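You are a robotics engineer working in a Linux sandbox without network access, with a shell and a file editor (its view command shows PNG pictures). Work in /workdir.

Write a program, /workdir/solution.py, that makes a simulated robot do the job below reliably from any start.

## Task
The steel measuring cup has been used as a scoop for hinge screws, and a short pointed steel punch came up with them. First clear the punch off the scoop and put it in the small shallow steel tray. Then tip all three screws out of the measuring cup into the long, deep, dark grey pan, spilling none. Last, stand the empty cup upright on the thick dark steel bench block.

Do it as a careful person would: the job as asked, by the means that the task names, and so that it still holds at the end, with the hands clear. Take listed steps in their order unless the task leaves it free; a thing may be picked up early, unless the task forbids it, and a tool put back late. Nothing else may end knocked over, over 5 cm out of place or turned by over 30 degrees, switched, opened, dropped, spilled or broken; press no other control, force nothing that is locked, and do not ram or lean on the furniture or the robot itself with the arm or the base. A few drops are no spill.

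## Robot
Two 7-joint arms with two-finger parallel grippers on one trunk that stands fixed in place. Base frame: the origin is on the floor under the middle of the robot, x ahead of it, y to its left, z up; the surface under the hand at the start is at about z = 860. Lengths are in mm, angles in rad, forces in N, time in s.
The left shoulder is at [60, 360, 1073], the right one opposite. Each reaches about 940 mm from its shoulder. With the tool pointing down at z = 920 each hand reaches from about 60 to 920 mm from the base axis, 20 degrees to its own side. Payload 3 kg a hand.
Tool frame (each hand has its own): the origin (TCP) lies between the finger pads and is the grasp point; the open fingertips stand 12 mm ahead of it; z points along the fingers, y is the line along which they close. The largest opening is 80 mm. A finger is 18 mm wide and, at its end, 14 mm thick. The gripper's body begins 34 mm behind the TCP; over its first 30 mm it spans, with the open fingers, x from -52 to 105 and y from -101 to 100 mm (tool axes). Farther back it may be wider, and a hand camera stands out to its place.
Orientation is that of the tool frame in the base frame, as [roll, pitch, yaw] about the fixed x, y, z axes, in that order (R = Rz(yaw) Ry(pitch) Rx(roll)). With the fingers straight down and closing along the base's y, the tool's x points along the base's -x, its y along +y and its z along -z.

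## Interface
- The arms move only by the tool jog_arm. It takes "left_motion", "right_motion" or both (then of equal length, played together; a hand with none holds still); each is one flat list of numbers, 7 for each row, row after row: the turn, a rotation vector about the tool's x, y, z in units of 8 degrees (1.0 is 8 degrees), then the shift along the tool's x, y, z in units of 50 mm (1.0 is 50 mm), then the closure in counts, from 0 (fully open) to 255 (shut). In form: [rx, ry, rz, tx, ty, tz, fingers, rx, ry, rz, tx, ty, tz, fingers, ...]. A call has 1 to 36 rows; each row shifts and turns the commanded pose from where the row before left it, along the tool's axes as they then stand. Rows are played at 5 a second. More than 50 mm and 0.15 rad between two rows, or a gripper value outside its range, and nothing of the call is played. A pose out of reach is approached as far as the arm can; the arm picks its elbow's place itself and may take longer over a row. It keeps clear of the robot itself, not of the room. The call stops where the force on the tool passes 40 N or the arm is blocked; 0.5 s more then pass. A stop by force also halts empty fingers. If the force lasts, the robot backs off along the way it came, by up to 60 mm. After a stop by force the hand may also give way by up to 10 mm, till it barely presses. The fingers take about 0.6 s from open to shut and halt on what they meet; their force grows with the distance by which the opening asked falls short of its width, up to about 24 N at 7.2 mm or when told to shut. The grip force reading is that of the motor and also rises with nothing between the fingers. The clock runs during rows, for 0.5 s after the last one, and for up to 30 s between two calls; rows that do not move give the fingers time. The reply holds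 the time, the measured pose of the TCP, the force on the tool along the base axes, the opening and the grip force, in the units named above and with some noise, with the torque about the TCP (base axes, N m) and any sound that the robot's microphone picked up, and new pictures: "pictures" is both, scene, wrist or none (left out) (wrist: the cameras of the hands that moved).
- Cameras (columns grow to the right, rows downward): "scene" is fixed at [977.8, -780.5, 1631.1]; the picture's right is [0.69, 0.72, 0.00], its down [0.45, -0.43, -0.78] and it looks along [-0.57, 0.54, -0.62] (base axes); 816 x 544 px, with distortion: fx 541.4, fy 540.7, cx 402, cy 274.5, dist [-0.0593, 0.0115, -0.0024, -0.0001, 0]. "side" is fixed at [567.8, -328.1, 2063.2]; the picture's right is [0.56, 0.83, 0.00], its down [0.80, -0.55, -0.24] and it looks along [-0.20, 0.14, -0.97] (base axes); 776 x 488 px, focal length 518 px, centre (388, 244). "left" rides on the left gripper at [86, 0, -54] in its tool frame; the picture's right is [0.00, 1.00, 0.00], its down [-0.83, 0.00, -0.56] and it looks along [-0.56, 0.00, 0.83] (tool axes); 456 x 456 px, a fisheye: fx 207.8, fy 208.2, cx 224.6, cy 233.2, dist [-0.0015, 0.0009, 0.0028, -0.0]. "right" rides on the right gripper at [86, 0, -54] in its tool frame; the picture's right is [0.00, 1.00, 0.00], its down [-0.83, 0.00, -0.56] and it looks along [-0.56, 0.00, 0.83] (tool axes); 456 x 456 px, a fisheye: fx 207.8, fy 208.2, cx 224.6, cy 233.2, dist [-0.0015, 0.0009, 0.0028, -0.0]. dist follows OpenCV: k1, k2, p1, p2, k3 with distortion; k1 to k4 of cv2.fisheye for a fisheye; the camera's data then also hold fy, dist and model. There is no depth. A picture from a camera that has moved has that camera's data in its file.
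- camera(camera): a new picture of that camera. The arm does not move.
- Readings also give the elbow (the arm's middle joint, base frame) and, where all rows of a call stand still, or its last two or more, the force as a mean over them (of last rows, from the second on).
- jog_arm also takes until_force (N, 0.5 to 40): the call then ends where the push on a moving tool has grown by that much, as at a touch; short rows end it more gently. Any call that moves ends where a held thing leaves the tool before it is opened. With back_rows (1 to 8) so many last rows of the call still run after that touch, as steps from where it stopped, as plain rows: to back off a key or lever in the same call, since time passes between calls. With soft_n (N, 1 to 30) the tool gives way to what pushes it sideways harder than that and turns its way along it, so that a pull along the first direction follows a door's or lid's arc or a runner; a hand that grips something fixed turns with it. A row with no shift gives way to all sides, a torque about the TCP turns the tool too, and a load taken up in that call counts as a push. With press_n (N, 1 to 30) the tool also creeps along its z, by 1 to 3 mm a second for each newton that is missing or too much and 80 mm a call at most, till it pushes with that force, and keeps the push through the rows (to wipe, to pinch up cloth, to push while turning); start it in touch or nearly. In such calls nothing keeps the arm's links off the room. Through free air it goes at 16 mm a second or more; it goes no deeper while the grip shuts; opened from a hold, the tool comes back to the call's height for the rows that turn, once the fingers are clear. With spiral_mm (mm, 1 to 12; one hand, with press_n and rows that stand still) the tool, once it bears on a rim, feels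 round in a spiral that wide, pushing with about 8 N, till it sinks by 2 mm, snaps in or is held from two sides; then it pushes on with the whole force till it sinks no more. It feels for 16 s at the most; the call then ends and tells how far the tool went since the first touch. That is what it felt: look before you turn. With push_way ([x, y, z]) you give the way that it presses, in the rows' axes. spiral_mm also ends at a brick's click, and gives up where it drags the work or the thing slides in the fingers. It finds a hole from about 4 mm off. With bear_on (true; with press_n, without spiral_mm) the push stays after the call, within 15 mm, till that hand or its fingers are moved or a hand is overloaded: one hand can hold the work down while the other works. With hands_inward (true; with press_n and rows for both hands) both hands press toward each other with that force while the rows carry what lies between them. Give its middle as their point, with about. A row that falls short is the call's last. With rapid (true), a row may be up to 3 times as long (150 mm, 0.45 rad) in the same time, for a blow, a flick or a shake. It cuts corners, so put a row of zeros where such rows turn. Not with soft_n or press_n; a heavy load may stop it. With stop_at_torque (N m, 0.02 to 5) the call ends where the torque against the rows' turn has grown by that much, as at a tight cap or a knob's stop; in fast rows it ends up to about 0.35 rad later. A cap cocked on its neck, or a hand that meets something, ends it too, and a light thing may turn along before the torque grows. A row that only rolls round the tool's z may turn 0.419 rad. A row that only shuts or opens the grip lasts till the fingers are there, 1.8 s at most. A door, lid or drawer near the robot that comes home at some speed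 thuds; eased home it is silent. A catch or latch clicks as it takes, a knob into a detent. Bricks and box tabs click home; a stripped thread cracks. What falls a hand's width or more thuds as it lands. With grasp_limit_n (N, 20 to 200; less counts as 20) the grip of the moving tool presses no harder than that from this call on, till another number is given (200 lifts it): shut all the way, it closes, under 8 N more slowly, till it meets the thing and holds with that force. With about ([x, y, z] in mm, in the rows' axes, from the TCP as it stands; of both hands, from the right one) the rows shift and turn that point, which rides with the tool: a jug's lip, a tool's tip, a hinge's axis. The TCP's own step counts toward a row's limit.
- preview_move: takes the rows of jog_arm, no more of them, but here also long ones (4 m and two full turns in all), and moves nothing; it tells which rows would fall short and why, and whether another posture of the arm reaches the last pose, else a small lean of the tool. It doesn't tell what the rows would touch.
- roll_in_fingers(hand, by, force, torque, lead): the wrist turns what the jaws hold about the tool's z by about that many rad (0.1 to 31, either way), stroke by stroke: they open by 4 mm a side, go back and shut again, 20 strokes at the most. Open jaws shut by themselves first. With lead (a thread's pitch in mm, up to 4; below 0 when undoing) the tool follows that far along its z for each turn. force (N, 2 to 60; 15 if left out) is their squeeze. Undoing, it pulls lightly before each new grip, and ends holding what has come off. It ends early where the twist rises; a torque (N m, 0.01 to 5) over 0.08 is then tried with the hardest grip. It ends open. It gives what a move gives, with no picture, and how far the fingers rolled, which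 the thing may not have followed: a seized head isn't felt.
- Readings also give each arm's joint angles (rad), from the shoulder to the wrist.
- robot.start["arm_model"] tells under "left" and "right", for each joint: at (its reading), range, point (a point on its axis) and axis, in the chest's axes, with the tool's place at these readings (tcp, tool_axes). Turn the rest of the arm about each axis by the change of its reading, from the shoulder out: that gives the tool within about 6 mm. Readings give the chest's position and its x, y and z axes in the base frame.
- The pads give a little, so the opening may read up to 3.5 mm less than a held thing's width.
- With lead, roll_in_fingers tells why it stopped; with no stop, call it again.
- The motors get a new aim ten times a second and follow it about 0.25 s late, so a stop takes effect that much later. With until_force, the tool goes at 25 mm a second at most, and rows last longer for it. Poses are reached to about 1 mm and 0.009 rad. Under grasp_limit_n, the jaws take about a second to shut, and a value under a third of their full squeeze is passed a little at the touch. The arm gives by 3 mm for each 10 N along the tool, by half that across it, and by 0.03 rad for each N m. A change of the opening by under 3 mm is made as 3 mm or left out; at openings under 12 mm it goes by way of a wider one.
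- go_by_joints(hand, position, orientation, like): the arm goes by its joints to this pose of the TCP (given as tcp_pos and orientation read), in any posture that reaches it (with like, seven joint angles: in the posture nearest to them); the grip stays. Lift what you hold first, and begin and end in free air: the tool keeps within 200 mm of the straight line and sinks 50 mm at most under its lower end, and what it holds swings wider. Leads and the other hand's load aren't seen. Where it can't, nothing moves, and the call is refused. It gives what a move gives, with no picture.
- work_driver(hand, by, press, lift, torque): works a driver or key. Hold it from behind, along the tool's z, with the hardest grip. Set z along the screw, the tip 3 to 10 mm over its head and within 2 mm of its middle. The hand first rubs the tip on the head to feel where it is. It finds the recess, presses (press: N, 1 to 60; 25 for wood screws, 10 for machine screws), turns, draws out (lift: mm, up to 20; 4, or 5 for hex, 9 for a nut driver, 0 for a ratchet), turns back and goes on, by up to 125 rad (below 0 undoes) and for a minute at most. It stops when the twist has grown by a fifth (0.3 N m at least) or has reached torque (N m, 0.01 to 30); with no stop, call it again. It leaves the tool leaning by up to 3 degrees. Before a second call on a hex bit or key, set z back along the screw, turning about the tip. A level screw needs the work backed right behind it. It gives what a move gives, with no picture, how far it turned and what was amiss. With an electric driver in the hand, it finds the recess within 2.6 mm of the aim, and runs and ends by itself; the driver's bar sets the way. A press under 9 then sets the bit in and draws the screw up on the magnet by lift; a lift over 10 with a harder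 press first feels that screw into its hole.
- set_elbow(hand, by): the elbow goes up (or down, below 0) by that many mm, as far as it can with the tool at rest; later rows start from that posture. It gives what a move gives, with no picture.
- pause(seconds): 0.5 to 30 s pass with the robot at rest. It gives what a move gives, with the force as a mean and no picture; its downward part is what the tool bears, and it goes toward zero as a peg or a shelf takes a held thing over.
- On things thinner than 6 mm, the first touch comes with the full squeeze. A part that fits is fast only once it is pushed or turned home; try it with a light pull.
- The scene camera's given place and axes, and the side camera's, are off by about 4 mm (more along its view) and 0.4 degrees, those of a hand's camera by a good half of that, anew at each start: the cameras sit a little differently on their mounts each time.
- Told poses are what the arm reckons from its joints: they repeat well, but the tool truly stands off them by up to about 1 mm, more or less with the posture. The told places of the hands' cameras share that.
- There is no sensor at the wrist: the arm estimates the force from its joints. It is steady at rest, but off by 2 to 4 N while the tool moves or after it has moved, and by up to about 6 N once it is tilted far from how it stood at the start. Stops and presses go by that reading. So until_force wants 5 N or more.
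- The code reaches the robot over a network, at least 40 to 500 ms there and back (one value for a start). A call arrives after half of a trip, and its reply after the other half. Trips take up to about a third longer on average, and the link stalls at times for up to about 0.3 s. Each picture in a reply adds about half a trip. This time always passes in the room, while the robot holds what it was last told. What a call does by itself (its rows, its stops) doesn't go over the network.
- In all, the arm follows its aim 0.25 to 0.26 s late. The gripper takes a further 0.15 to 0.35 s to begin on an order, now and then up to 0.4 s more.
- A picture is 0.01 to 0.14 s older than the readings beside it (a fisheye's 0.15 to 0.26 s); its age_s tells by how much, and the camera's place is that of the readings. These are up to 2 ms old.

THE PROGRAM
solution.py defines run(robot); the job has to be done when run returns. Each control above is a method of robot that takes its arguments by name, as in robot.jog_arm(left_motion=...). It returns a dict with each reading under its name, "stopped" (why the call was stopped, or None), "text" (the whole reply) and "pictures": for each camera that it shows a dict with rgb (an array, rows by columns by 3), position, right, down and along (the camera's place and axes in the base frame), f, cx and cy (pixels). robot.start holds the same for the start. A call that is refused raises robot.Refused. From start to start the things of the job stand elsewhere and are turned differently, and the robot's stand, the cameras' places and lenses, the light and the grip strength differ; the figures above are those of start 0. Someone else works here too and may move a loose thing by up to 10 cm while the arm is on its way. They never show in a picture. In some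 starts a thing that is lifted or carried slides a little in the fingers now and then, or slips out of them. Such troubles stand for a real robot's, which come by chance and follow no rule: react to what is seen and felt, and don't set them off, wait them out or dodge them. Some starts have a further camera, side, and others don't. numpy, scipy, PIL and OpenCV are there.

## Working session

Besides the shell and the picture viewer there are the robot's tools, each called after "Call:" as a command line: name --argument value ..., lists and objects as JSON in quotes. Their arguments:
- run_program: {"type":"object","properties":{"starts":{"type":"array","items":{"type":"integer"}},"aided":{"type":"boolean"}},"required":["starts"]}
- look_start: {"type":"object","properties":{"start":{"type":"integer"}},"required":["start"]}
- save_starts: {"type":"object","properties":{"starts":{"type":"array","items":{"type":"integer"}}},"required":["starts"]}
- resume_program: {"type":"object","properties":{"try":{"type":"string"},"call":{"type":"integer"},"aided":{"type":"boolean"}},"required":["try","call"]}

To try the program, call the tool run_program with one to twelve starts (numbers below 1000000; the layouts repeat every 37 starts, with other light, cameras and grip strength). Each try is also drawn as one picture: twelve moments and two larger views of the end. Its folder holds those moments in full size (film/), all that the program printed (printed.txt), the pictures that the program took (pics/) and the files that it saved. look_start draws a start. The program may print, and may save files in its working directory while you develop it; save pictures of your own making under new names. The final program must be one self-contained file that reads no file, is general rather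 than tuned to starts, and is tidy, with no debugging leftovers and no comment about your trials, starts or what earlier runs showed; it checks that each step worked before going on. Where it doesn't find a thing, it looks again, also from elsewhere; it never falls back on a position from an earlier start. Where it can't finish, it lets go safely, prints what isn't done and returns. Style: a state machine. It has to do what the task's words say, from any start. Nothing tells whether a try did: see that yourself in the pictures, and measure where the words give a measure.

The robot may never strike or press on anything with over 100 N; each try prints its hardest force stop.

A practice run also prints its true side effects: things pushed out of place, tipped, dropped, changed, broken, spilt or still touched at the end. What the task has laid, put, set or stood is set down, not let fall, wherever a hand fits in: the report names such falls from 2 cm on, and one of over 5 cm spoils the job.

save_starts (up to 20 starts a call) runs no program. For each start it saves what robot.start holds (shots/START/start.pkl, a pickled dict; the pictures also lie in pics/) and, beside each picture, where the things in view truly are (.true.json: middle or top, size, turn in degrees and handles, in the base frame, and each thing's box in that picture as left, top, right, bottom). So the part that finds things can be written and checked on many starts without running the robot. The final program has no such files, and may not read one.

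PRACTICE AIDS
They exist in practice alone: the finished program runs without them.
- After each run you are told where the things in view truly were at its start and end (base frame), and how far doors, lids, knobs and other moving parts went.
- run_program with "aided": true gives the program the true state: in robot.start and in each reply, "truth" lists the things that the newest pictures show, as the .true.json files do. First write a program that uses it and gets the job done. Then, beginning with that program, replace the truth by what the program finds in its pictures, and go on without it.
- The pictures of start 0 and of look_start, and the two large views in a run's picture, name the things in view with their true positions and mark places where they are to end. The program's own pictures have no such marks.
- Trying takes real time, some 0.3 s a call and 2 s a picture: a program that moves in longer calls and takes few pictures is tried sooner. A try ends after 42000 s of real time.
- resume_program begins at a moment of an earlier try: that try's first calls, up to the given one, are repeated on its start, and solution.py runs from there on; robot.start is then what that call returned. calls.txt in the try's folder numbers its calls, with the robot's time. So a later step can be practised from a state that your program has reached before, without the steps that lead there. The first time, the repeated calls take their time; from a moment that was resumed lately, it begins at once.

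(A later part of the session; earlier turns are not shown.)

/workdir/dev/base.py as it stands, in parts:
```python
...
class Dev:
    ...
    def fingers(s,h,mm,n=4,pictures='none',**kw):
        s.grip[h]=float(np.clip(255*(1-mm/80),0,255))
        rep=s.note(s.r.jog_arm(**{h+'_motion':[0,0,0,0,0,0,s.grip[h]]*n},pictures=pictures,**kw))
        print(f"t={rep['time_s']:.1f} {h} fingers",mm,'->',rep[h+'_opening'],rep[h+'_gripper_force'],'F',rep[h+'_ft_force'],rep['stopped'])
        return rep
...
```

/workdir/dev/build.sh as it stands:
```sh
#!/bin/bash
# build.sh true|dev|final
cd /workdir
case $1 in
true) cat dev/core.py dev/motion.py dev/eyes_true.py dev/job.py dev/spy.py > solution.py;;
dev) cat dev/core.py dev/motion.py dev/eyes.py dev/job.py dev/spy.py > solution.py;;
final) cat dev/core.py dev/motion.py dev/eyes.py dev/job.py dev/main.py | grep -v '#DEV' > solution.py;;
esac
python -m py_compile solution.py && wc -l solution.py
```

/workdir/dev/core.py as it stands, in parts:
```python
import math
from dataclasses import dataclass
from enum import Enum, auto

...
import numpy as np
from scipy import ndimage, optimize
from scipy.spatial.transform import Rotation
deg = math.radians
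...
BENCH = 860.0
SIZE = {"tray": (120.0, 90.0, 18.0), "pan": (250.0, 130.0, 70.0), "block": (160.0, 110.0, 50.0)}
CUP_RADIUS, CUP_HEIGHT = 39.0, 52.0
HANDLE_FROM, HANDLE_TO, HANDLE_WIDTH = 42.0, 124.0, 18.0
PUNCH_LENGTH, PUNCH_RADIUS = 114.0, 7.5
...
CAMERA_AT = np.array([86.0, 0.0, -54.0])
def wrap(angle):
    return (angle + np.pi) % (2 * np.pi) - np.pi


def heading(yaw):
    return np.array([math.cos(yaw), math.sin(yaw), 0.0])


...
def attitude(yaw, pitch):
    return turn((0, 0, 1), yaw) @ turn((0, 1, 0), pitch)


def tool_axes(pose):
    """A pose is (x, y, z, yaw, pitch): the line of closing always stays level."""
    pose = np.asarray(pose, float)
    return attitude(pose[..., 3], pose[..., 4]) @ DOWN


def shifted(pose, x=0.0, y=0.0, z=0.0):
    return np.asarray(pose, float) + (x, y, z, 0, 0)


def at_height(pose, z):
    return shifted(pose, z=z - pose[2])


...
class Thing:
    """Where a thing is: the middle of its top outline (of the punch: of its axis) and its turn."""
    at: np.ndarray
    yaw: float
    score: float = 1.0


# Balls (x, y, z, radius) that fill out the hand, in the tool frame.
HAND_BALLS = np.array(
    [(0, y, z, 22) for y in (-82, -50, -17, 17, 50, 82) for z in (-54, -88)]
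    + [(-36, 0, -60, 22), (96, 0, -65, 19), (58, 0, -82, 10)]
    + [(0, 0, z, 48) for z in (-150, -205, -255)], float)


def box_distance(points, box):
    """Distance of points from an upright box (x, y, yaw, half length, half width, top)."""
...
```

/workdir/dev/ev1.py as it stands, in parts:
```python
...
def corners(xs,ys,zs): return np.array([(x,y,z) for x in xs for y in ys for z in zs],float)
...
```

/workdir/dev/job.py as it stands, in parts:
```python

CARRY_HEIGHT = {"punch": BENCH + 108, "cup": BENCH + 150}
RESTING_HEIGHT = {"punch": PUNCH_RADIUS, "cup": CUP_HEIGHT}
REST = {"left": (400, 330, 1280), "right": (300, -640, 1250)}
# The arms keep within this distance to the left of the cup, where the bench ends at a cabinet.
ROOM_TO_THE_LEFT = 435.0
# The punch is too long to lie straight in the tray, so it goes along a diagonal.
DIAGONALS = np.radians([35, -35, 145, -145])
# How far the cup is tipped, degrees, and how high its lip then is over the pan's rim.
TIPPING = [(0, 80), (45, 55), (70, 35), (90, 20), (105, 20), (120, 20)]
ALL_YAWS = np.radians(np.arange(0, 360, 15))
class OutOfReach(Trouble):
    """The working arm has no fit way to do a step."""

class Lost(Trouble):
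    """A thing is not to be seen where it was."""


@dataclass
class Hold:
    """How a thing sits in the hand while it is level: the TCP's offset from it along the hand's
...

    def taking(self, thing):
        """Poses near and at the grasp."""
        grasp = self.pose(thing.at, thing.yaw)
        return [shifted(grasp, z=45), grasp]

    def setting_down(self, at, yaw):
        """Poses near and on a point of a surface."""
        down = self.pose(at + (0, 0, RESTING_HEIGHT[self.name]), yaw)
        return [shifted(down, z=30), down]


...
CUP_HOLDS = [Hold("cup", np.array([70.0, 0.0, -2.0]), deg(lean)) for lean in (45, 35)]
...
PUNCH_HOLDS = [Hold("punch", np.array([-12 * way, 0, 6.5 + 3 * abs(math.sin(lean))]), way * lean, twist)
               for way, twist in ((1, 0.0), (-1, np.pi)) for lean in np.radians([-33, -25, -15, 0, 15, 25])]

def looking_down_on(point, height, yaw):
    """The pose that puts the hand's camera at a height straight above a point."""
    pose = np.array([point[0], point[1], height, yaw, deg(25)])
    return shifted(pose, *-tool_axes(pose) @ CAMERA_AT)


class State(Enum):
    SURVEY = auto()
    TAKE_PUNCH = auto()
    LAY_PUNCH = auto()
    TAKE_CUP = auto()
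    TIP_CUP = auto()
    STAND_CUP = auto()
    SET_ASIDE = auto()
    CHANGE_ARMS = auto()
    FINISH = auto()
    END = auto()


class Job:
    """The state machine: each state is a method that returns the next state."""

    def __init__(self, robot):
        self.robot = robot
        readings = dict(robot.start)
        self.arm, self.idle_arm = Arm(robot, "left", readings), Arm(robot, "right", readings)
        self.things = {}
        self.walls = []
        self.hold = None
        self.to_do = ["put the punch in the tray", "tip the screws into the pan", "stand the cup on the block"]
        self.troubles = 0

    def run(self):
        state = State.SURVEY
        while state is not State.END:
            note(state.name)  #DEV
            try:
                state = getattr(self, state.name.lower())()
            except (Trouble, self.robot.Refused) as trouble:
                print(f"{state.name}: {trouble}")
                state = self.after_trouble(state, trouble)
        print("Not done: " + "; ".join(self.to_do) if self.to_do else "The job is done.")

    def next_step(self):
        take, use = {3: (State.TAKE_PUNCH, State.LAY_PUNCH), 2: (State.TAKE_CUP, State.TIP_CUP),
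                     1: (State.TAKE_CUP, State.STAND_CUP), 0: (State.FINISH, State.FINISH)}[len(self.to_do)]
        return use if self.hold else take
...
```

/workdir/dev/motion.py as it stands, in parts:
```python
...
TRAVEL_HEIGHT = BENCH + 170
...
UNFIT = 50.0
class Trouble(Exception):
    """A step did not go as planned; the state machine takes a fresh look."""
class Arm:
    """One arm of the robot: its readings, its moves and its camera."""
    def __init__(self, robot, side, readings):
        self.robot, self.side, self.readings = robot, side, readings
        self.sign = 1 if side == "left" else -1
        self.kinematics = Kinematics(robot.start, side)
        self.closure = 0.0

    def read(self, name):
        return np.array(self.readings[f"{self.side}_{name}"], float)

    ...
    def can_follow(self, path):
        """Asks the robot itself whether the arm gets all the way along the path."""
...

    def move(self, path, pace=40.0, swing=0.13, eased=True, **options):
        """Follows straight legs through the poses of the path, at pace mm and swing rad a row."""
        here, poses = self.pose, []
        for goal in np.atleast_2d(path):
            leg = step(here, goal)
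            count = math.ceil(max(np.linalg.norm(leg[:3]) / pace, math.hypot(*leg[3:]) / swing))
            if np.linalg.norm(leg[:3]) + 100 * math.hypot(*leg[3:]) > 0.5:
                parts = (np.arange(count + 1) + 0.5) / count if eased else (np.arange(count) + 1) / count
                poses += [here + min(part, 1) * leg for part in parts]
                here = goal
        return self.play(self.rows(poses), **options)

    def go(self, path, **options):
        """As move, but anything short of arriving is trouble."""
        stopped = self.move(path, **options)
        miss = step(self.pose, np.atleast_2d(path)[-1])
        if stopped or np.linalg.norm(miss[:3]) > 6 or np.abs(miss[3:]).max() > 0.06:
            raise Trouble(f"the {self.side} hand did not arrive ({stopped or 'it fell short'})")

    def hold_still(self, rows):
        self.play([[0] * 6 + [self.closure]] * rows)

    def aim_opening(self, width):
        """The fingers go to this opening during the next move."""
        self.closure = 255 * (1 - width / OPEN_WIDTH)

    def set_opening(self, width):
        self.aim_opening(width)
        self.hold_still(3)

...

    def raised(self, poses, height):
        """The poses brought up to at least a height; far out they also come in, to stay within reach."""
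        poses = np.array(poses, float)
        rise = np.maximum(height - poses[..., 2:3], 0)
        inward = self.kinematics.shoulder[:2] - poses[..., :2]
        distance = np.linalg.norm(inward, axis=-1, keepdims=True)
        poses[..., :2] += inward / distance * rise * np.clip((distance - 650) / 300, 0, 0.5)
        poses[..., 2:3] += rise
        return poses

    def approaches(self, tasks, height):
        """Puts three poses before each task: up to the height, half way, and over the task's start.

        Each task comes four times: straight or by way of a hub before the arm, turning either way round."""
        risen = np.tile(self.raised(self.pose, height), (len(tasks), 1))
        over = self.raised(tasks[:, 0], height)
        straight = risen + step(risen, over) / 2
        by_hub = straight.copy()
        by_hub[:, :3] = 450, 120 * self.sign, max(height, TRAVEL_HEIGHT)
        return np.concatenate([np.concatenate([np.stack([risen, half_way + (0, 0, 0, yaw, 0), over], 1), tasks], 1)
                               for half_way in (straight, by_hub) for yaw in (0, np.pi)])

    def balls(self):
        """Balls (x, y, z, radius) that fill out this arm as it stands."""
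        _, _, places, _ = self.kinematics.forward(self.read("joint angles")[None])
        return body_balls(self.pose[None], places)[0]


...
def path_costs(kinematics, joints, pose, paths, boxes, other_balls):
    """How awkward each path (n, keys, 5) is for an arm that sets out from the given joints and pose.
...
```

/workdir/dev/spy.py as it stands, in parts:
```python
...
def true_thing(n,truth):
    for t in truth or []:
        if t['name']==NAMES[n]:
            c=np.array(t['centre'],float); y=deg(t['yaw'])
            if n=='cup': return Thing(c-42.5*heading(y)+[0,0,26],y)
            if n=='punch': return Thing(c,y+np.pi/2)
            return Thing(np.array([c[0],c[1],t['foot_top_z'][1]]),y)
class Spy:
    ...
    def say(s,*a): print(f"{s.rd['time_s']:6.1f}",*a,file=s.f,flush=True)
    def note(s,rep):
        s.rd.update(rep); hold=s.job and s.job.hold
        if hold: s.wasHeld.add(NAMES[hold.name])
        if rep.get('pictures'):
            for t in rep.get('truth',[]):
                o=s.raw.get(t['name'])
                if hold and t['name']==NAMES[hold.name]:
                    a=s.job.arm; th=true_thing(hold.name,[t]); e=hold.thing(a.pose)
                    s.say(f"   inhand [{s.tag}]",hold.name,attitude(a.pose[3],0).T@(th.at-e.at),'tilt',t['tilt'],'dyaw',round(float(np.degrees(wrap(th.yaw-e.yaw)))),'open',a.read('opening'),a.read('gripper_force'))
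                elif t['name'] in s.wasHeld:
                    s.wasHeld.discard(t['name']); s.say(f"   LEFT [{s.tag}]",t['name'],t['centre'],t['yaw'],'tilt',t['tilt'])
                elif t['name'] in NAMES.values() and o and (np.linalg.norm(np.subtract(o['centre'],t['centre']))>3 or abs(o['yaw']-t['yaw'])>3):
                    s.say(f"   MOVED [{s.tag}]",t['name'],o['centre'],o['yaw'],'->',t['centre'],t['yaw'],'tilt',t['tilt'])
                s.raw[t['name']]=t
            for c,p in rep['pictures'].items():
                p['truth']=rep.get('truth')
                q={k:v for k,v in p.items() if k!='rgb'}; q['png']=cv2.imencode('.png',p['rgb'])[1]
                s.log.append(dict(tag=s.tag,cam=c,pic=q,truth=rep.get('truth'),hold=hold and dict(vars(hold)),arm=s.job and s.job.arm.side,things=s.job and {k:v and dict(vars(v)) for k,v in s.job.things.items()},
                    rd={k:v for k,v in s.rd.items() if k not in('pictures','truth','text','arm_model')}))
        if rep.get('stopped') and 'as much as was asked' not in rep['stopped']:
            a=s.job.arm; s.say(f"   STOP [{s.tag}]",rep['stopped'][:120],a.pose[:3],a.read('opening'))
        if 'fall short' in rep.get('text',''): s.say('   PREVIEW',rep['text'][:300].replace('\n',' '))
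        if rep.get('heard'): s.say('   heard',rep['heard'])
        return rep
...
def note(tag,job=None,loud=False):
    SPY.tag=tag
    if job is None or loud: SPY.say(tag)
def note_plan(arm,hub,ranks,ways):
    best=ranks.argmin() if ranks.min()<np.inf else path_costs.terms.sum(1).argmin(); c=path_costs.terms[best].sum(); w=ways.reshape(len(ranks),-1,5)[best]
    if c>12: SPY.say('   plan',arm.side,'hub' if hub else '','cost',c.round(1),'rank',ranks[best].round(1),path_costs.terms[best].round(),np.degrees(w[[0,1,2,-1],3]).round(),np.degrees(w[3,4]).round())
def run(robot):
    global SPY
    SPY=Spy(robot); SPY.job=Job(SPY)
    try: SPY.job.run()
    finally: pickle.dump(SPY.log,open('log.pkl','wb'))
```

View /tmp/a.png

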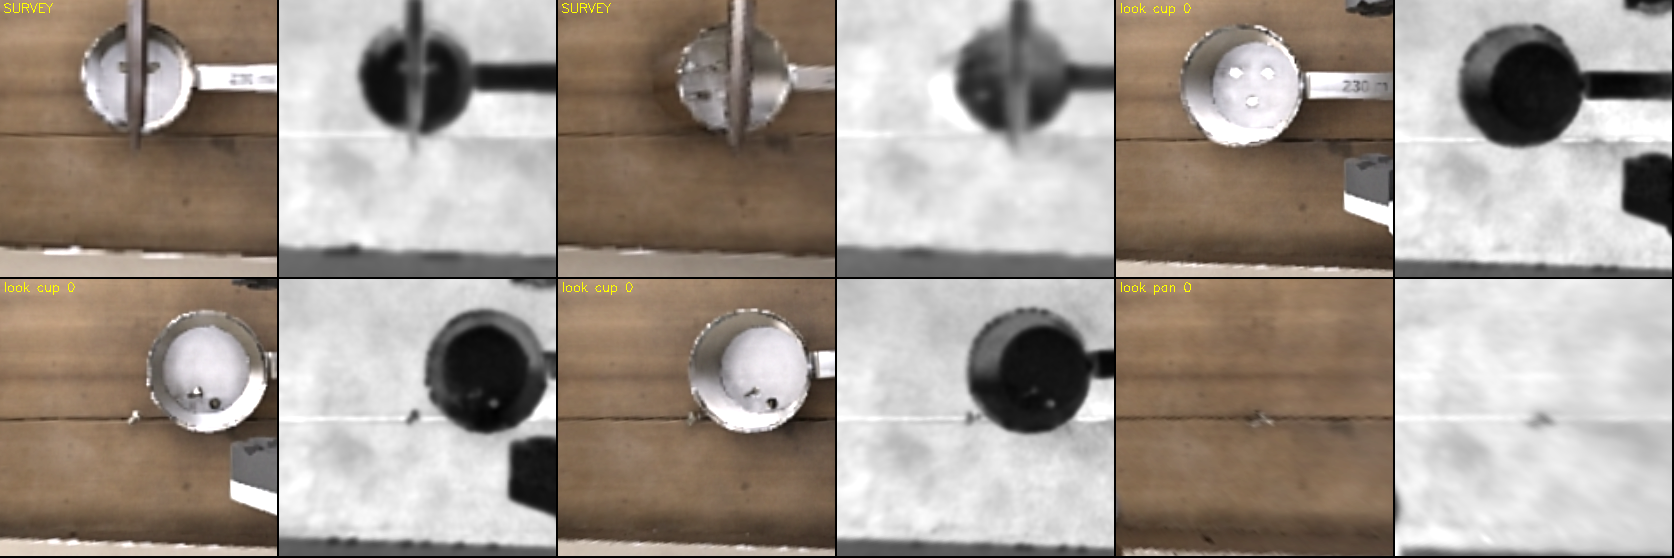

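```bash
cd /workdir && python - <<'E'
s=open('dev/core.py').read()
s=s.replace("import math\nfrom dataclasses","import math\nfrom contextlib import suppress\nfrom dataclasses")
s=s.replace("from scipy import ndimage, optimize","from scipy import ndimage")
s=s.replace("HANDLE_FROM, HANDLE_TO, HANDLE_WIDTH = 42.0, 124.0, 18.0","HANDLE_END, HANDLE_WIDTH = 124.0, 18.0")
s=s.replace('''@dataclass
class Thing:''','''def corners(xs, ys, zs):
    return np.array([(x, y, z) for x in xs for y in ys for z in zs], float)


@dataclass
class Thing:''')
s=s.replace('''    score: float = 1.0
''','''    score: float = 1.0

    def is_near(self, other):
        return np.linalg.norm(self.at - other.at) < 14 and abs(wrap(self.yaw - other.yaw)) < deg(10)

    def to_base(self, points):
        return self.at + points @ attitude(self.yaw, 0).T

    def to_own(self, points):
        return (points - self.at) @ attitude(self.yaw, 0)
''')
open('dev/core.py','w').write(s)
s=open('dev/motion.py').read()
s=s.replace('''    def raised(self, poses, height):''','''    def fingers(self):
        """The corners of the two fingers."""
        (tcp, axes), half = self.frame, self.read("opening") / 2
        finger = np.vstack([corners((-12, 12), (half - 4, half + 20), (15, -12)),
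                            corners((-12, 14), (half / 2 + 14, half / 2 + 50), (-34,))])
        return [tcp + (finger * (1, side, 1)) @ axes.T for side in (1, -1)]

    def raised(self, poses, height):''')
s=s.replace('''        self.sign = 1 if side == "left" else -1
''','').replace("450, 120 * self.sign, max","450, self.kinematics.shoulder[1] / 3, max")
open('dev/motion.py','w').write(s)
E
cat > dev/eyes.py <<'E'


# The part of the bench that is searched: middle and half sizes.
WORK_AREA = np.array([590.0, -130.0, BENCH]), (330, 620)
# A thing that is not where it was is looked for this far around.
NEARBY = (140, 140)
# How far each outline reaches from its middle, with a margin for the wood around it.
EXTENT = {"tray": 90, "pan": 156, "block": 112, "cup": 140, "punch": 72}
# The heights at which an outline can lie: on the bench and, for small things, on a panel or the block.
LEVELS = {"tray": [18], "pan": [70], "block": [50], "cup": [52, 72, 102], "punch": [8.5, 27.5, 57.5]}
# In an outline's score sharp edges all round count 1; these are added for wood around it and none inside.
WOOD_BONUS = {"tray": (0.25, 0.05), "pan": (0.1, 0.15), "block": (0.1, 0.15), "cup": (0.15, 0.1), "punch": (0.15, 0.1)}
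# The scores of a wholly hidden outline, of one that may be there, and of one that surely is.
HIDDEN, POSSIBLE, SURE = 0.3, 0.34, 0.6


def outline_distance(name, points):
    """Signed distance from a thing's outline as seen from above, of points in its own axes."""
    u, v = points[..., 0], points[..., 1]

    def box(along, half_length, half_width, corner):
        a, b = abs(along) - half_length + corner, abs(v) - half_width + corner
        return np.hypot(np.maximum(a, 0), np.maximum(b, 0)) + np.minimum(np.maximum(a, b), 0) - corner

    if name == "cup":
        return np.minimum(np.hypot(u, v) - CUP_RADIUS, box(u - HANDLE_END / 2, HANDLE_END / 2, HANDLE_WIDTH / 2, 7))
    if name == "punch":
        taper = abs(v) - 1 - PUNCH_RADIUS * (PUNCH_LENGTH / 2 - u) / 35
        return np.maximum(box(u, PUNCH_LENGTH / 2, PUNCH_RADIUS, 1), taper)
    corner, rolled_rim = (12, 3) if name == "pan" else (1, 0.5)
    return box(u, SIZE[name][0] / 2, SIZE[name][1] / 2, corner) + rolled_rim


def grid(half, pitch):
    """A level grid of points about the origin."""
    x, y = np.meshgrid(*[pitch * np.arange(-n, n + 1) for n in np.ceil(np.divide(half, pitch))], indexing="ij")
    return np.dstack([x, y, 0 * x])


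class View:
    """A hand camera's picture as brightness and as likeness to the bench's wood.

    What is in the way is given as sets of corners, and is left out."""

    def __init__(self, picture, in_the_way=()):
        self.camera = picture
        light = np.log(cv2.GaussianBlur(picture["rgb"].astype(np.float32), (0, 0), 0.7) + 6)
        rows, columns = np.indices(light.shape[:2])
        seen = np.uint8(np.hypot(rows - picture["cy"], columns - picture["cx"]) < 1.06 * picture["f"])
        warmth = cv2.GaussianBlur(light[..., 0] - light[..., 2], (0, 0), 0.7)
        grey, wood = np.percentile(warmth[seen > 0], [15, 85])
        for points in in_the_way:
            cv2.fillConvexPoly(seen, cv2.convexHull(np.int32(self.project(points)[0])), 0)
        self.image = np.float32(np.dstack([light.mean(2), (2 * warmth - grey - wood) / max(wood - grey, 0.2), seen]))

    def project(self, points):
        """The pixels of points, and whether the gripper's body leaves them in sight."""
        camera = self.camera
        x, y, z = ((points - camera["position"]) @ camera[axis] for axis in ("right", "down", "along"))
        radius = np.hypot(x, y) + 1e-9
        angle = np.arctan2(radius, z)
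        scale = angle * np.polyval([*camera["dist"][::-1], 1], angle ** 2) / radius
        pixels = np.stack([camera["cx"] + camera["f"] * scale * x, camera["cy"] + camera["fy"] * scale * y], -1)
        return pixels, y < 0.78 * z

    def sample(self, points):
        """Brightness, likeness to wood and pixels per square mm (0 where hidden) on a level grid."""
        pixels, in_sight = self.project(points)
        brightness, wood, seen = cv2.split(cv2.remap(self.image, np.float32(pixels), None, cv2.INTER_LINEAR))
        ray = self.camera["position"] - points
        density = self.camera["f"] ** 2 * abs(ray[..., 2]) / np.linalg.norm(ray, axis=-1) ** 3
        return brightness, wood, density * ndimage.minimum_filter(in_sight & (seen > 0.99), 3)


def plan_view(views, points):
    """What the views show on a level grid, in four layers: edges (two layers, by twice their
    direction), wood (1) or none (-1), and where nothing is seen."""
    pitch = points[1, 0, 0] - points[0, 0, 0]
    layers, total = np.zeros(points.shape[:2] + (4,)), 1e-9
    for view in views:
        brightness, wood, density = view.sample(points)
        slopes = [np.gradient(cv2.GaussianBlur(layer, (0, 0), 0.7)) for layer in (brightness, 0.12 * wood)]
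        xx, xy, yy = (sum(slope[i] * slope[j] for slope in slopes) for i, j in ((0, 0), (0, 1), (1, 1)))
        grain = 0.03 * np.clip(pitch * np.sqrt(density), 0.2, 1.5)
        full = xx + yy + grain ** 2
        layers[..., :3] += density[..., None] * np.dstack([(xx - yy) / full, 2 * xy / full, np.clip(wood, -1, 1)])
        total = total + density
    layers /= total[..., None]
    layers[..., 3] = total < 1e-6
    return np.float32(layers)


def template(name, yaw, pitch):
    """The weights on the layers of a plan view that give an outline's score."""
    distance = outline_distance(name, grid([EXTENT[name]] * 2, pitch) @ attitude(yaw, 0))
    band = np.exp(-0.5 * (distance / pitch) ** 2)
    band /= band.sum()
    direction = 2 * np.arctan2(*np.gradient(distance)[::-1])
    around, inside = (distance > 3) & (distance < 14), distance < -2
    wood = WOOD_BONUS[name][0] * around / around.sum() - WOOD_BONUS[name][1] * inside / inside.sum()
    return np.float32(np.dstack([band * np.cos(direction), band * np.sin(direction), wood, HIDDEN * band]))


def match(name, views, middle, half, yaws, pitch):
    """The best fit of an outline at the height of middle, within half of it and among the yaws."""
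    layers = plan_view(views, middle + grid(np.add(half, EXTENT[name]), pitch))
    best = Thing(middle, 0.0, -np.inf)
    for yaw in yaws:
        scores = cv2.matchTemplate(layers, template(name, yaw, pitch), cv2.TM_CCORR)
        if scores.max() > best.score:
            cell = np.unravel_index(scores.argmax(), scores.shape) - (np.array(scores.shape) - 1) / 2
            best = Thing(middle + (*pitch * cell, 0), yaw, float(scores.max()))
    return best


def refine(name, views, guess):
    return match(name, views, guess.at, (8, 8), guess.yaw + np.radians(range(-4, 5)), 0.7 if name == "punch" else 1.0)


def search(name, views, middle, half, levels=None, yaw=0.0):
    """The best fit of an outline at any turn; of a box's two equal turns, the one nearer to yaw."""
    yaws = yaw + np.radians(range(-90, 90, 3) if name in SIZE else range(0, 360, 4))
    fits = [refine(name, views, match(name, views, np.array([*middle[:2], BENCH + level]), half, yaws,
                                      2.0 if name == "punch" else 3.0))
            for level in levels or LEVELS[name]]
    return max(fits, key=lambda fit: fit.score - 0.001 * fit.at[2])


def track(name, views, before):
    """Where a thing is now, or None if the views leave that in doubt."""
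    stayed, moved = refine(name, views, before), search(name, views, before.at, NEARBY, yaw=before.yaw)
    print_fit(name, stayed, moved)  #DEV
    if moved.score > stayed.score + 0.1:
        return moved if moved.score > SURE else None
    if stayed.score > SURE:
        return stayed
    return before if stayed.score > POSSIBLE else None


def cup_is_empty(view, cup):
    """True if the floor of the cup shows smooth."""
    points = grid((38, 38), 1.0)
    brightness = view.sample(refine("cup", [view], cup).to_base(points - (0, 0, CUP_HEIGHT - 2)))[0]
    floor = (np.linalg.norm(points, axis=-1) < 29) & (points[..., 0] < 25)
    marks = cv2.blur(abs(brightness - ndimage.median_filter(brightness, 15)) * floor, (5, 5))
    SPY.say('   floor marks', marks.max())  #DEV
    return marks.max() < 0.14


def bare_spots(views, things):
    """Points with bare wood around them, those between the two arms first."""
    points = WORK_AREA[0] + grid(WORK_AREA[1], 4.0)
    layers = plan_view(views, points)
    bare = (layers[..., 2] > 0.1) & (cv2.blur(np.hypot(layers[..., 0], layers[..., 1]), (7, 7)) < 0.55)
    for name, thing in things.items():
        bare &= outline_distance(name, thing.to_own(points)) > 15
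    room = 4 * ndimage.distance_transform_edt(np.pad(bare, 1))[1:-1, 1:-1]
    spots = points[::10, ::10][room[::10, ::10] > 55]
    return sorted(spots, key=lambda spot: math.dist(spot[:2], (450, -100)))[:14]


def left_end_of_bench(views):
    points = np.array([420, 500, BENCH]) + grid((100, 400), 4.0)
    wooden = plan_view(views, points)[..., 2].mean(0) > 0.4
    return points[0, wooden, 1].max(initial=0)
E
python - <<'E'
s=open('/workdir/dev/job_v1.py').read()
head=s[:s.index('class State(Enum)')]
head=head.replace('''CARRY_HEIGHT = {"punch": BENCH + 108, "cup": BENCH + 150}''','''PUNCH_IN_TRAY = "put the punch in the tray"
SCREWS_IN_PAN = "tip all the screws into the pan"
CUP_ON_BLOCK = "stand the cup on the block"
# The job is given up after this many troubles.
PATIENCE = 14

CARRY_HEIGHT = {"punch": BENCH + 108, "cup": BENCH + 142}''')
head=head.replace('''# The arms keep within this distance to the left of the cup, where the bench ends at a cabinet.
ROOM_TO_THE_LEFT = 435.0
''','''SURVEY_X, SURVEY_Y = (470, 560, 400), {"left": (0, 260), "right": (-250, -500)}
''')
head=head.replace("np.radians([35, -35, 145, -145])","np.radians([34, -34, 146, -146])")
head=head.replace("TIPPING = [(0, 80), (45, 55), (70, 35), (90, 20), (105, 20), (120, 20)]","TIPPING = [(0, 72), (25, 64), (50, 50), (70, 35), (90, 20), (105, 20), (120, 20)]")
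head=head.replace('''class Lost(Trouble):
    """A thing is not to be seen where it was."""


''','')
head=head.replace('''    def taking(self, thing):''','''    def bulk(self, pose):
        """Sets of corners around the held thing."""
        parts = [corners((-60, 60), (-11, 11), (-9, 9))]
        if self.name == "cup":
            parts = [np.array([(CUP_RADIUS + 4) * heading(yaw) for yaw in ALL_YAWS]), corners((30, 100), (-13, 13), (0,))]
        return [pose[:3] + (part - self.grip) @ attitude(pose[3], pose[4] - self.lean).T for part in parts]

    def taking(self, thing):''')
head=head.replace('''def looking_down_on(point, height, yaw):
    """The pose that puts the hand's camera at a height straight above a point."""
    pose = np.array([point[0], point[1], height, yaw, deg(25)])
    return shifted(pose, *-tool_axes(pose) @ CAMERA_AT)''','''def looking_down_on(point, height, yaws=ALL_YAWS[::2], pitch=deg(25)):
    """Poses that put the hand's camera at a height straight above a point."""
    poses = [np.array([point[0], point[1], height, yaw, pitch]) for yaw in yaws]
    return [shifted(pose, *-tool_axes(pose) @ CAMERA_AT) for pose in poses]''')
body='''class State(Enum):
    SURVEY = auto()
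    TAKE_PUNCH = auto()
    LAY_PUNCH = auto()
    TAKE_CUP = auto()
    TIP_CUP = auto()
    STAND_CUP = auto()
    SET_ASIDE = auto()
    CHANGE_ARMS = auto()
    FINISH = auto()
    END = auto()


# For each step of the job, the state for an empty hand and the state for a full one.
STEPS = {PUNCH_IN_TRAY: (State.TAKE_PUNCH, State.LAY_PUNCH),
         SCREWS_IN_PAN: (State.TAKE_CUP, State.TIP_CUP),
         CUP_ON_BLOCK: (State.TAKE_CUP, State.STAND_CUP)}


class Job:
    """The state machine: each state is a method that returns the next state or raises Trouble."""

    def __init__(self, robot):
        self.robot = robot
        readings = dict(robot.start)
        self.arm, self.idle_arm = Arm(robot, "left", readings), Arm(robot, "right", readings)
        self.hold = None
        self.things, self.missing = {}, {"pan", "block", "tray", "cup"}
        self.overview, self.walls = [], []
        self.to_do, self.given_up = list(STEPS), []
        self.troubles = []

    def run(self):
        state = State.SURVEY
        while state is not State.END:
            note(state.name)  #DEV
            try:
                state = getattr(self, state.name.lower())()
            except (Trouble, self.robot.Refused) as trouble:
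                print(f"{state.name}: {trouble}")
                SPY.say(f"   TROUBLE {trouble}")  #DEV
                state = self.after_trouble(state, trouble)
        not_done = self.given_up + self.to_do
        print("Not done: " + "; ".join(not_done) if not_done else "The job is done.")

    def next_step(self):
        over = len(self.troubles) - PATIENCE
        if over > 0 or not self.to_do:
            return State.SET_ASIDE if self.hold and over < 3 else State.FINISH
        return State.SURVEY if self.missing else STEPS[self.to_do[0]][self.hold is not None]

    def after_trouble(self, state, trouble):
        self.troubles.append(state)
        if self.hold and not self.arm.gripping:
            fallen = self.hold.thing(self.arm.pose)
            fallen.at[2] = BENCH + RESTING_HEIGHT[self.hold.name]
            self.things[self.hold.name], self.hold = fallen, None
            self.arm.hold_still(5)
        elif self.hold:
            self.arm.move([*self.arm.pose[:4], self.hold.lean], swing=0.1)
        if state is State.FINISH:
            return State.END
        if isinstance(trouble, OutOfReach) and len(self.troubles) <= PATIENCE:
            return State.SET_ASIDE if self.hold else State.CHANGE_ARMS
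        return self.next_step()

    # Planning

    def rate(self, arm, tasks, height, other_balls):
        """The ways to the tasks' starts and how awkward the tasks are by them; infinite if unfit."""
        boxes = self.walls + [(*thing.at[:2], thing.yaw, SIZE[name][0] / 2, SIZE[name][1] / 2, thing.at[2])
                              for name, thing in self.things.items() if name in SIZE]
        paths = arm.approaches(np.array(tasks, float), height)
        costs, overhang = path_costs(arm.kinematics, arm.read("joint angles"), arm.pose, paths, boxes, other_balls)
        # Tall things stand at the back of the bench, so the hand had better stay in front of the work.
        back = max([thing.at[0] for thing in self.things.values()], default=np.inf) + 50
        costs += 0.2 * np.clip(overhang - back, 0, 100)
        return paths.reshape(4, len(tasks), -1, 5), costs.reshape(4, -1)

    def plan(self, arm, tasks, bias=0.0):
        """The least awkward of the tasks: its number and the way to its start."""
        hold = arm is self.arm and self.hold
        other_balls = (self.idle_arm if arm is self.arm else self.arm).balls()
        paths, costs = self.rate(arm, tasks, hold.carry_height if hold else TRAVEL_HEIGHT, other_balls)
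        note_plan(arm, None, (costs + bias).ravel(), paths)  #DEV
        costs += bias
        for _ in range(10):
            best = np.unravel_index(costs.argmin(), costs.shape)
            if costs[best] == np.inf:
                break
            if arm.can_follow(paths[best]):
                return best[1], paths[best][:4]
            costs[best] = np.inf
            costs[:, best[1]] += UNFIT
        raise OutOfReach(f"the {arm.side} arm has no way there")

    def travel(self, arm, poses):
        """Takes a hand to the handiest of the poses."""
        arm.go(self.plan(arm, [[pose] for pose in poses])[1])

    def rest(self, arm):
        self.travel(arm, [(*REST[arm.side], yaw, 0) for yaw in ALL_YAWS[::2]])

    def home_in(self, name, make_tasks, bias=0.0):
        """Goes to the start of the handiest task on a thing, looking at it from above and again on
        arrival, and plans anew if it is not where it was. Returns the task's number and its poses."""
        for _ in range(4):
            number, way = self.plan(self.arm, make_tasks(), bias)
            self.arm.go(way[:3])
            if not self.look_again(name):
                continue
            if way[3, 2] < way[2, 2] - 10:
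                self.arm.go(make_tasks()[number][0], pace=20)
                if not self.look_again(name):
                    continue
            return number, make_tasks()[number]
        raise Trouble(f"the {name} is somewhere else at every look")

    # Looking

    def view(self, arm, *in_the_way):
        picture = arm.picture()
        held = self.hold.bulk(arm.pose) if self.hold and arm is self.arm else []
        return View(picture, [*arm.fingers(), *held, *in_the_way])

    def look_again(self, name):
        """Brings the place of a thing and of its tall neighbours up to date, from a step aside if
        need be; true if the thing is about where it was."""
        note(f"look {name}", self)  #DEV
        before, views = self.things[name], [self.view(self.arm)]
        for other in {"pan", "block"} - {name}:
            thing = self.things[other]
            if math.dist(thing.at[:2], before.at[:2]) < 300:
                now = track(other, views, thing) or thing
                self.things[other] = thing if now.is_near(thing) else now
        now = track(name, views, before)
        if now is None:
            here = self.arm.pose
            with suppress(OutOfReach):
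                self.travel(self.arm, [shifted(here, *170 * heading(here[3] + deg(side))) for side in (-125, -90, 90, 125)])
                note(f"aside {name}", self)  #DEV
                now = track(name, views + [self.view(self.arm)], before)
            if now and now.is_near(before):
                self.travel(self.arm, [here])
        if now is None:
            self.missing |= {name} - {"punch"}
            raise Trouble(f"the {name} is not to be seen")
        self.things[name] = now
        report(name, now)  #DEV
        return now.is_near(before)

    def spot_punch(self):
        """Looks straight down for the punch; returns whether it lies on the cup."""
        for _ in range(3):
            last = self.things.get("punch", self.things["cup"])
            self.travel(self.arm, looking_down_on(last.at, 1120 + 40 * (len(self.troubles) % 3)))
            if math.dist(last.at[:2], self.things["cup"].at[:2]) > 200 or self.look_again("cup"):
                break
        cup = self.things["cup"]
        note("spot punch", self)  #DEV
        views = [self.view(self.arm, cup.to_base(corners((66, HANDLE_END + 4), (-14, 14), (0,))))]
        punch = search("punch", views, cup.at, (25, 25), [cup.at[2] - BENCH + 6])
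        SPY.say('   on cup', punch.score)  #DEV
        if punch.score < SURE:
            punch = search("punch", views, last.at, NEARBY)
        if punch.score < SURE:
            raise Trouble("the punch is not to be seen")
        self.things["punch"] = punch
        report("punch", punch)  #DEV
        return math.dist(punch.at, cup.at) < CUP_RADIUS

    # Handling

    def pinch(self, hold, poses, width):
        self.arm.go(poses, pace=15)
        self.arm.set_opening(0)
        self.hold = hold
        if abs(self.arm.read("opening") - width) > 4:
            self.let_go()
            raise Trouble(f"the fingers did not close on the {hold.name} properly")
        self.arm.go(shifted(self.arm.pose, z=15), pace=10)
        self.arm.go(self.arm.raised(self.arm.pose, hold.carry_height), pace=20)
        note(f"lifted {hold.name}", self), self.arm.picture()  #DEV
        if not self.arm.gripping:
            raise Trouble(f"the {hold.name} slipped out")

    def set_down(self, task):
        near, down = task
        self.arm.go([near, shifted(down, z=10)], pace=12)
        self.arm.move(shifted(down, z=-8), pace=3, eased=False, until_force=5)
        note(f"down dz={self.arm.pose[2] - down[2]:.1f}", self, True)  #DEV
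        name, thing = self.hold.name, self.hold.thing(down)
        self.let_go()
        self.things[name] = thing

    def let_go(self):
        self.arm.set_opening(30 if self.hold.name == "punch" else 45)
        self.hold = None
        self.arm.go(self.arm.raised(self.arm.pose, self.arm.pose[2] + 40), pace=20)

    # States

    def survey(self):
        """Looks over the bench with both hands, from other places each time."""
        x = SURVEY_X[self.troubles.count(State.SURVEY) % len(SURVEY_X)]
        self.overview = []
        for arm in (self.arm, self.idle_arm):
            for y in SURVEY_Y[arm.side]:
                poses = looking_down_on((x, y), 1330, [0], deg(8))
                if self.hold and arm is self.arm:
                    poses = [self.hold.pose((x, y, CARRY_HEIGHT[self.hold.name]), yaw) for yaw in ALL_YAWS[::2]]
                with suppress(OutOfReach):
                    self.travel(arm, poses)
                self.overview.append(self.view(arm))
        self.rest(self.idle_arm)
        if not self.walls:
            self.walls = [(0, left_end_of_bench(self.overview) + 560, 0, 1000, 500, 3000)]
            SPY.say('   wall', self.walls[0][1] - 500)  #DEV
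        for name in sorted(self.missing):
            thing = search(name, self.overview, *WORK_AREA)
            report(name, thing)  #DEV
            if thing.score > SURE:
                self.things[name] = thing
                self.missing.remove(name)
        if self.missing:
            raise Trouble("not to be seen: " + ", ".join(sorted(self.missing)))
        return self.next_step()

    def take_punch(self):
        self.arm.aim_opening(32)
        # From close by the punch hardly stands out against the cup, so there the hand steers by the cup.
        guide = "cup" if self.spot_punch() else "punch"
        punch, guide_before = self.things["punch"], self.things[guide]

        def task(hold, diagonal):
            taking = hold.taking(Thing(punch.at + self.things[guide].at - guide_before.at, punch.yaw))
            if diagonal is None:
                return taking
            laying = self.laying(hold, diagonal)
            return [*taking, *self.arm.raised([taking[1], laying[0]], hold.carry_height), *laying]

        def take(diagonals):
            ways = [(hold, diagonal) for hold in PUNCH_HOLDS for diagonal in diagonals]
            number, poses = self.home_in(guide, lambda: [task(*way) for way in ways],
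                                         [4 * abs(hold.lean) + hold.twist for hold, _ in ways])
            if not self.things[guide].is_near(guide_before):
                raise Trouble("the punch has been moved")
            self.pinch(ways[number][0], poses[:2], 2 * PUNCH_RADIUS)

        try:
            take(DIAGONALS)
        except OutOfReach:
            take([None])
        return State.LAY_PUNCH

    def laying(self, hold, diagonal):
        tray = self.things["tray"]
        yaw = tray.yaw + diagonal
        return hold.setting_down(np.array([*tray.at[:2], BENCH + 2]) + 2 * heading(yaw), yaw)

    def lay_punch(self):
        _, task = self.home_in("tray", lambda: [self.laying(self.hold, diagonal) for diagonal in DIAGONALS])
        self.set_down(task)
        self.arm.go(self.arm.raised(self.arm.pose, BENCH + 140))
        self.look_again("tray")
        self.look_again("punch")
        ends = self.things["punch"].to_base(corners((-PUNCH_LENGTH / 2, PUNCH_LENGTH / 2), (0,), (0,)))
        SPY.say('   ends', outline_distance("tray", self.things["tray"].to_own(ends)))  #DEV
        if outline_distance("tray", self.things["tray"].to_own(ends)).max() > 2:
            raise Trouble("the punch does not lie within the tray")
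        self.to_do.remove(PUNCH_IN_TRAY)
        return self.next_step()

    def take_cup(self):
        self.arm.aim_opening(45)
        number, task = self.home_in("cup", lambda: [hold.taking(self.things["cup"]) for hold in CUP_HOLDS], [0, UNFIT])
        self.pinch(CUP_HOLDS[number], task, HANDLE_WIDTH)
        return self.next_step()

    def tip_cup(self):
        def tasks():
            pan = self.things["pan"]
            return [[self.hold.pose(pan.at + (0, 0, lift) + attitude(yaw, -deg(tip)) @ (CUP_RADIUS, 0, 0), yaw, deg(tip))
                     for tip, lift in TIPPING] for yaw in ALL_YAWS]

        _, task = self.home_in("pan", tasks, 3 * np.sin(ALL_YAWS - self.things["pan"].yaw) ** 2)
        self.arm.go(task[:2], swing=0.1)
        if not self.look_again("pan"):
            raise Trouble("the pan has been moved")
        for attempt in range(3):
            self.arm.go(task[1:5], swing=0.1, eased=False)
            self.arm.go(task[5:], swing=0.04, eased=False)
            self.arm.go([shifted(task[-1], z=8), task[-1]] * 3 * attempt + [task[-1]], eased=False)
            self.arm.hold_still(3)
            self.arm.go(task[-2::-1], eased=False)
            note("upright", self)  #DEV
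            if cup_is_empty(View(self.arm.picture()), self.hold.thing(self.arm.pose)):
                break
        else:
            self.given_up.append(SCREWS_IN_PAN)
        if not self.arm.gripping:
            raise Trouble("the cup slipped out")
        self.to_do.remove(SCREWS_IN_PAN)
        return self.next_step()

    def stand_cup(self):
        _, task = self.home_in("block", lambda: [self.hold.setting_down(self.things["block"].at, yaw) for yaw in ALL_YAWS])
        self.set_down(task)
        self.arm.go(self.arm.raised(self.arm.pose, BENCH + 200))
        self.look_again("cup")
        cup = self.things["block"].to_own(self.things["cup"].at)
        if cup[2] < CUP_HEIGHT - 10 or outline_distance("block", cup) > -CUP_RADIUS + 10:
            raise Trouble("the cup does not stand well on the block")
        self.to_do.remove(CUP_ON_BLOCK)
        return self.next_step()

    def set_aside(self):
        """Sets the held thing down on bare bench where the other arm can take it."""
        note("spots", self)  #DEV
        others = {name: thing for name, thing in self.things.items() if name != self.hold.name}
        spots = bare_spots(self.overview + [self.view(self.arm)], others)
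        tasks = [self.hold.setting_down(spot, yaw) for spot in spots for yaw in ALL_YAWS[::2]]
        if not tasks:
            raise Trouble("there is no bare spot on the bench")
        far_away = self.arm.balls() + (0, 0, 5000, 0)
        _, costs = self.rate(self.idle_arm, tasks, TRAVEL_HEIGHT, far_away)
        number, way = self.plan(self.arm, tasks, np.minimum(costs.min(0), 2 * UNFIT))
        self.arm.go(way)
        self.set_down(tasks[number])
        return State.CHANGE_ARMS

    def change_arms(self):
        self.rest(self.arm)
        self.arm, self.idle_arm = self.idle_arm, self.arm
        return self.next_step()

    def finish(self):
        if self.hold:
            lowest = self.hold.setting_down(np.array([0, 0, BENCH - 5]), 0)[1][2]
            self.arm.move(at_height(self.arm.pose, lowest), pace=5, eased=False, until_force=5)
            self.let_go()
        with suppress(Trouble): self.travel(self.arm, looking_down_on(self.things["pan"].at, 1120)); note("end pan", self); self.arm.picture()  #DEV
        self.rest(self.arm)
        return State.END
'''
open('/workdir/dev/job.py','w').write(head+body)
s=open('/workdir/dev/motion.py').read()
s=s.replace('''    def move(self, path, pace=40.0, swing=0.13, eased=True, **options):
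        """Follows straight legs through the poses of the path, at pace mm and swing rad a row."""
''','''    def move(self, path, pace=None, swing=0.13, eased=True, **options):
        """Follows straight legs through the poses of the path, at pace mm and swing rad a row."""
        pace = pace or (25 if self.gripping else 40)
''')
open('/workdir/dev/motion.py','w').write(s)
s=open('/workdir/dev/spy.py').read()
s=s.replace("def run(robot):",'''def print_fit(name,a,b):
    if 'SPY' in globals() and SPY: SPY.say(f"      track {name} stay {a.score:.2f} moved {b.score:.2f} d={np.linalg.norm(a.at-b.at):.0f}")
def report(name,t):
    tt=true_thing(name,list(SPY.raw.values()))
    if tt is None: SPY.say(f"   {name} {t.at} {np.degrees(t.yaw):.0f} score {t.score:.2f}"); return
    dy=np.degrees(wrap(t.yaw-tt.yaw)); dy=(dy+90)%180-90 if name in SIZE else dy
    bad=np.linalg.norm(t.at-tt.at)>9 or abs(dy)>4
    SPY.say(f"   {'BAD' if bad else 'err'} {name} {t.at-tt.at} {dy:.0f} score {t.score:.2f}")
def run(robot):''')
s=s.replace("s.say(f\"   STOP [{s.tag}]\",rep['stopped'][:120],a.pose[:3],a.read('opening'))","s.say(f\"   STOP [{s.tag}]\",rep['stopped'][:120],rep[a.side+'_tcp_pos'],rep[a.side+'_opening'])")
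open('/workdir/dev/spy.py','w').write(s)
E
cat > dev/main.py <<'E'


def run(robot):
    Job(robot).run()
E
dev/build.sh dev
```

```text
982 solution.py
```

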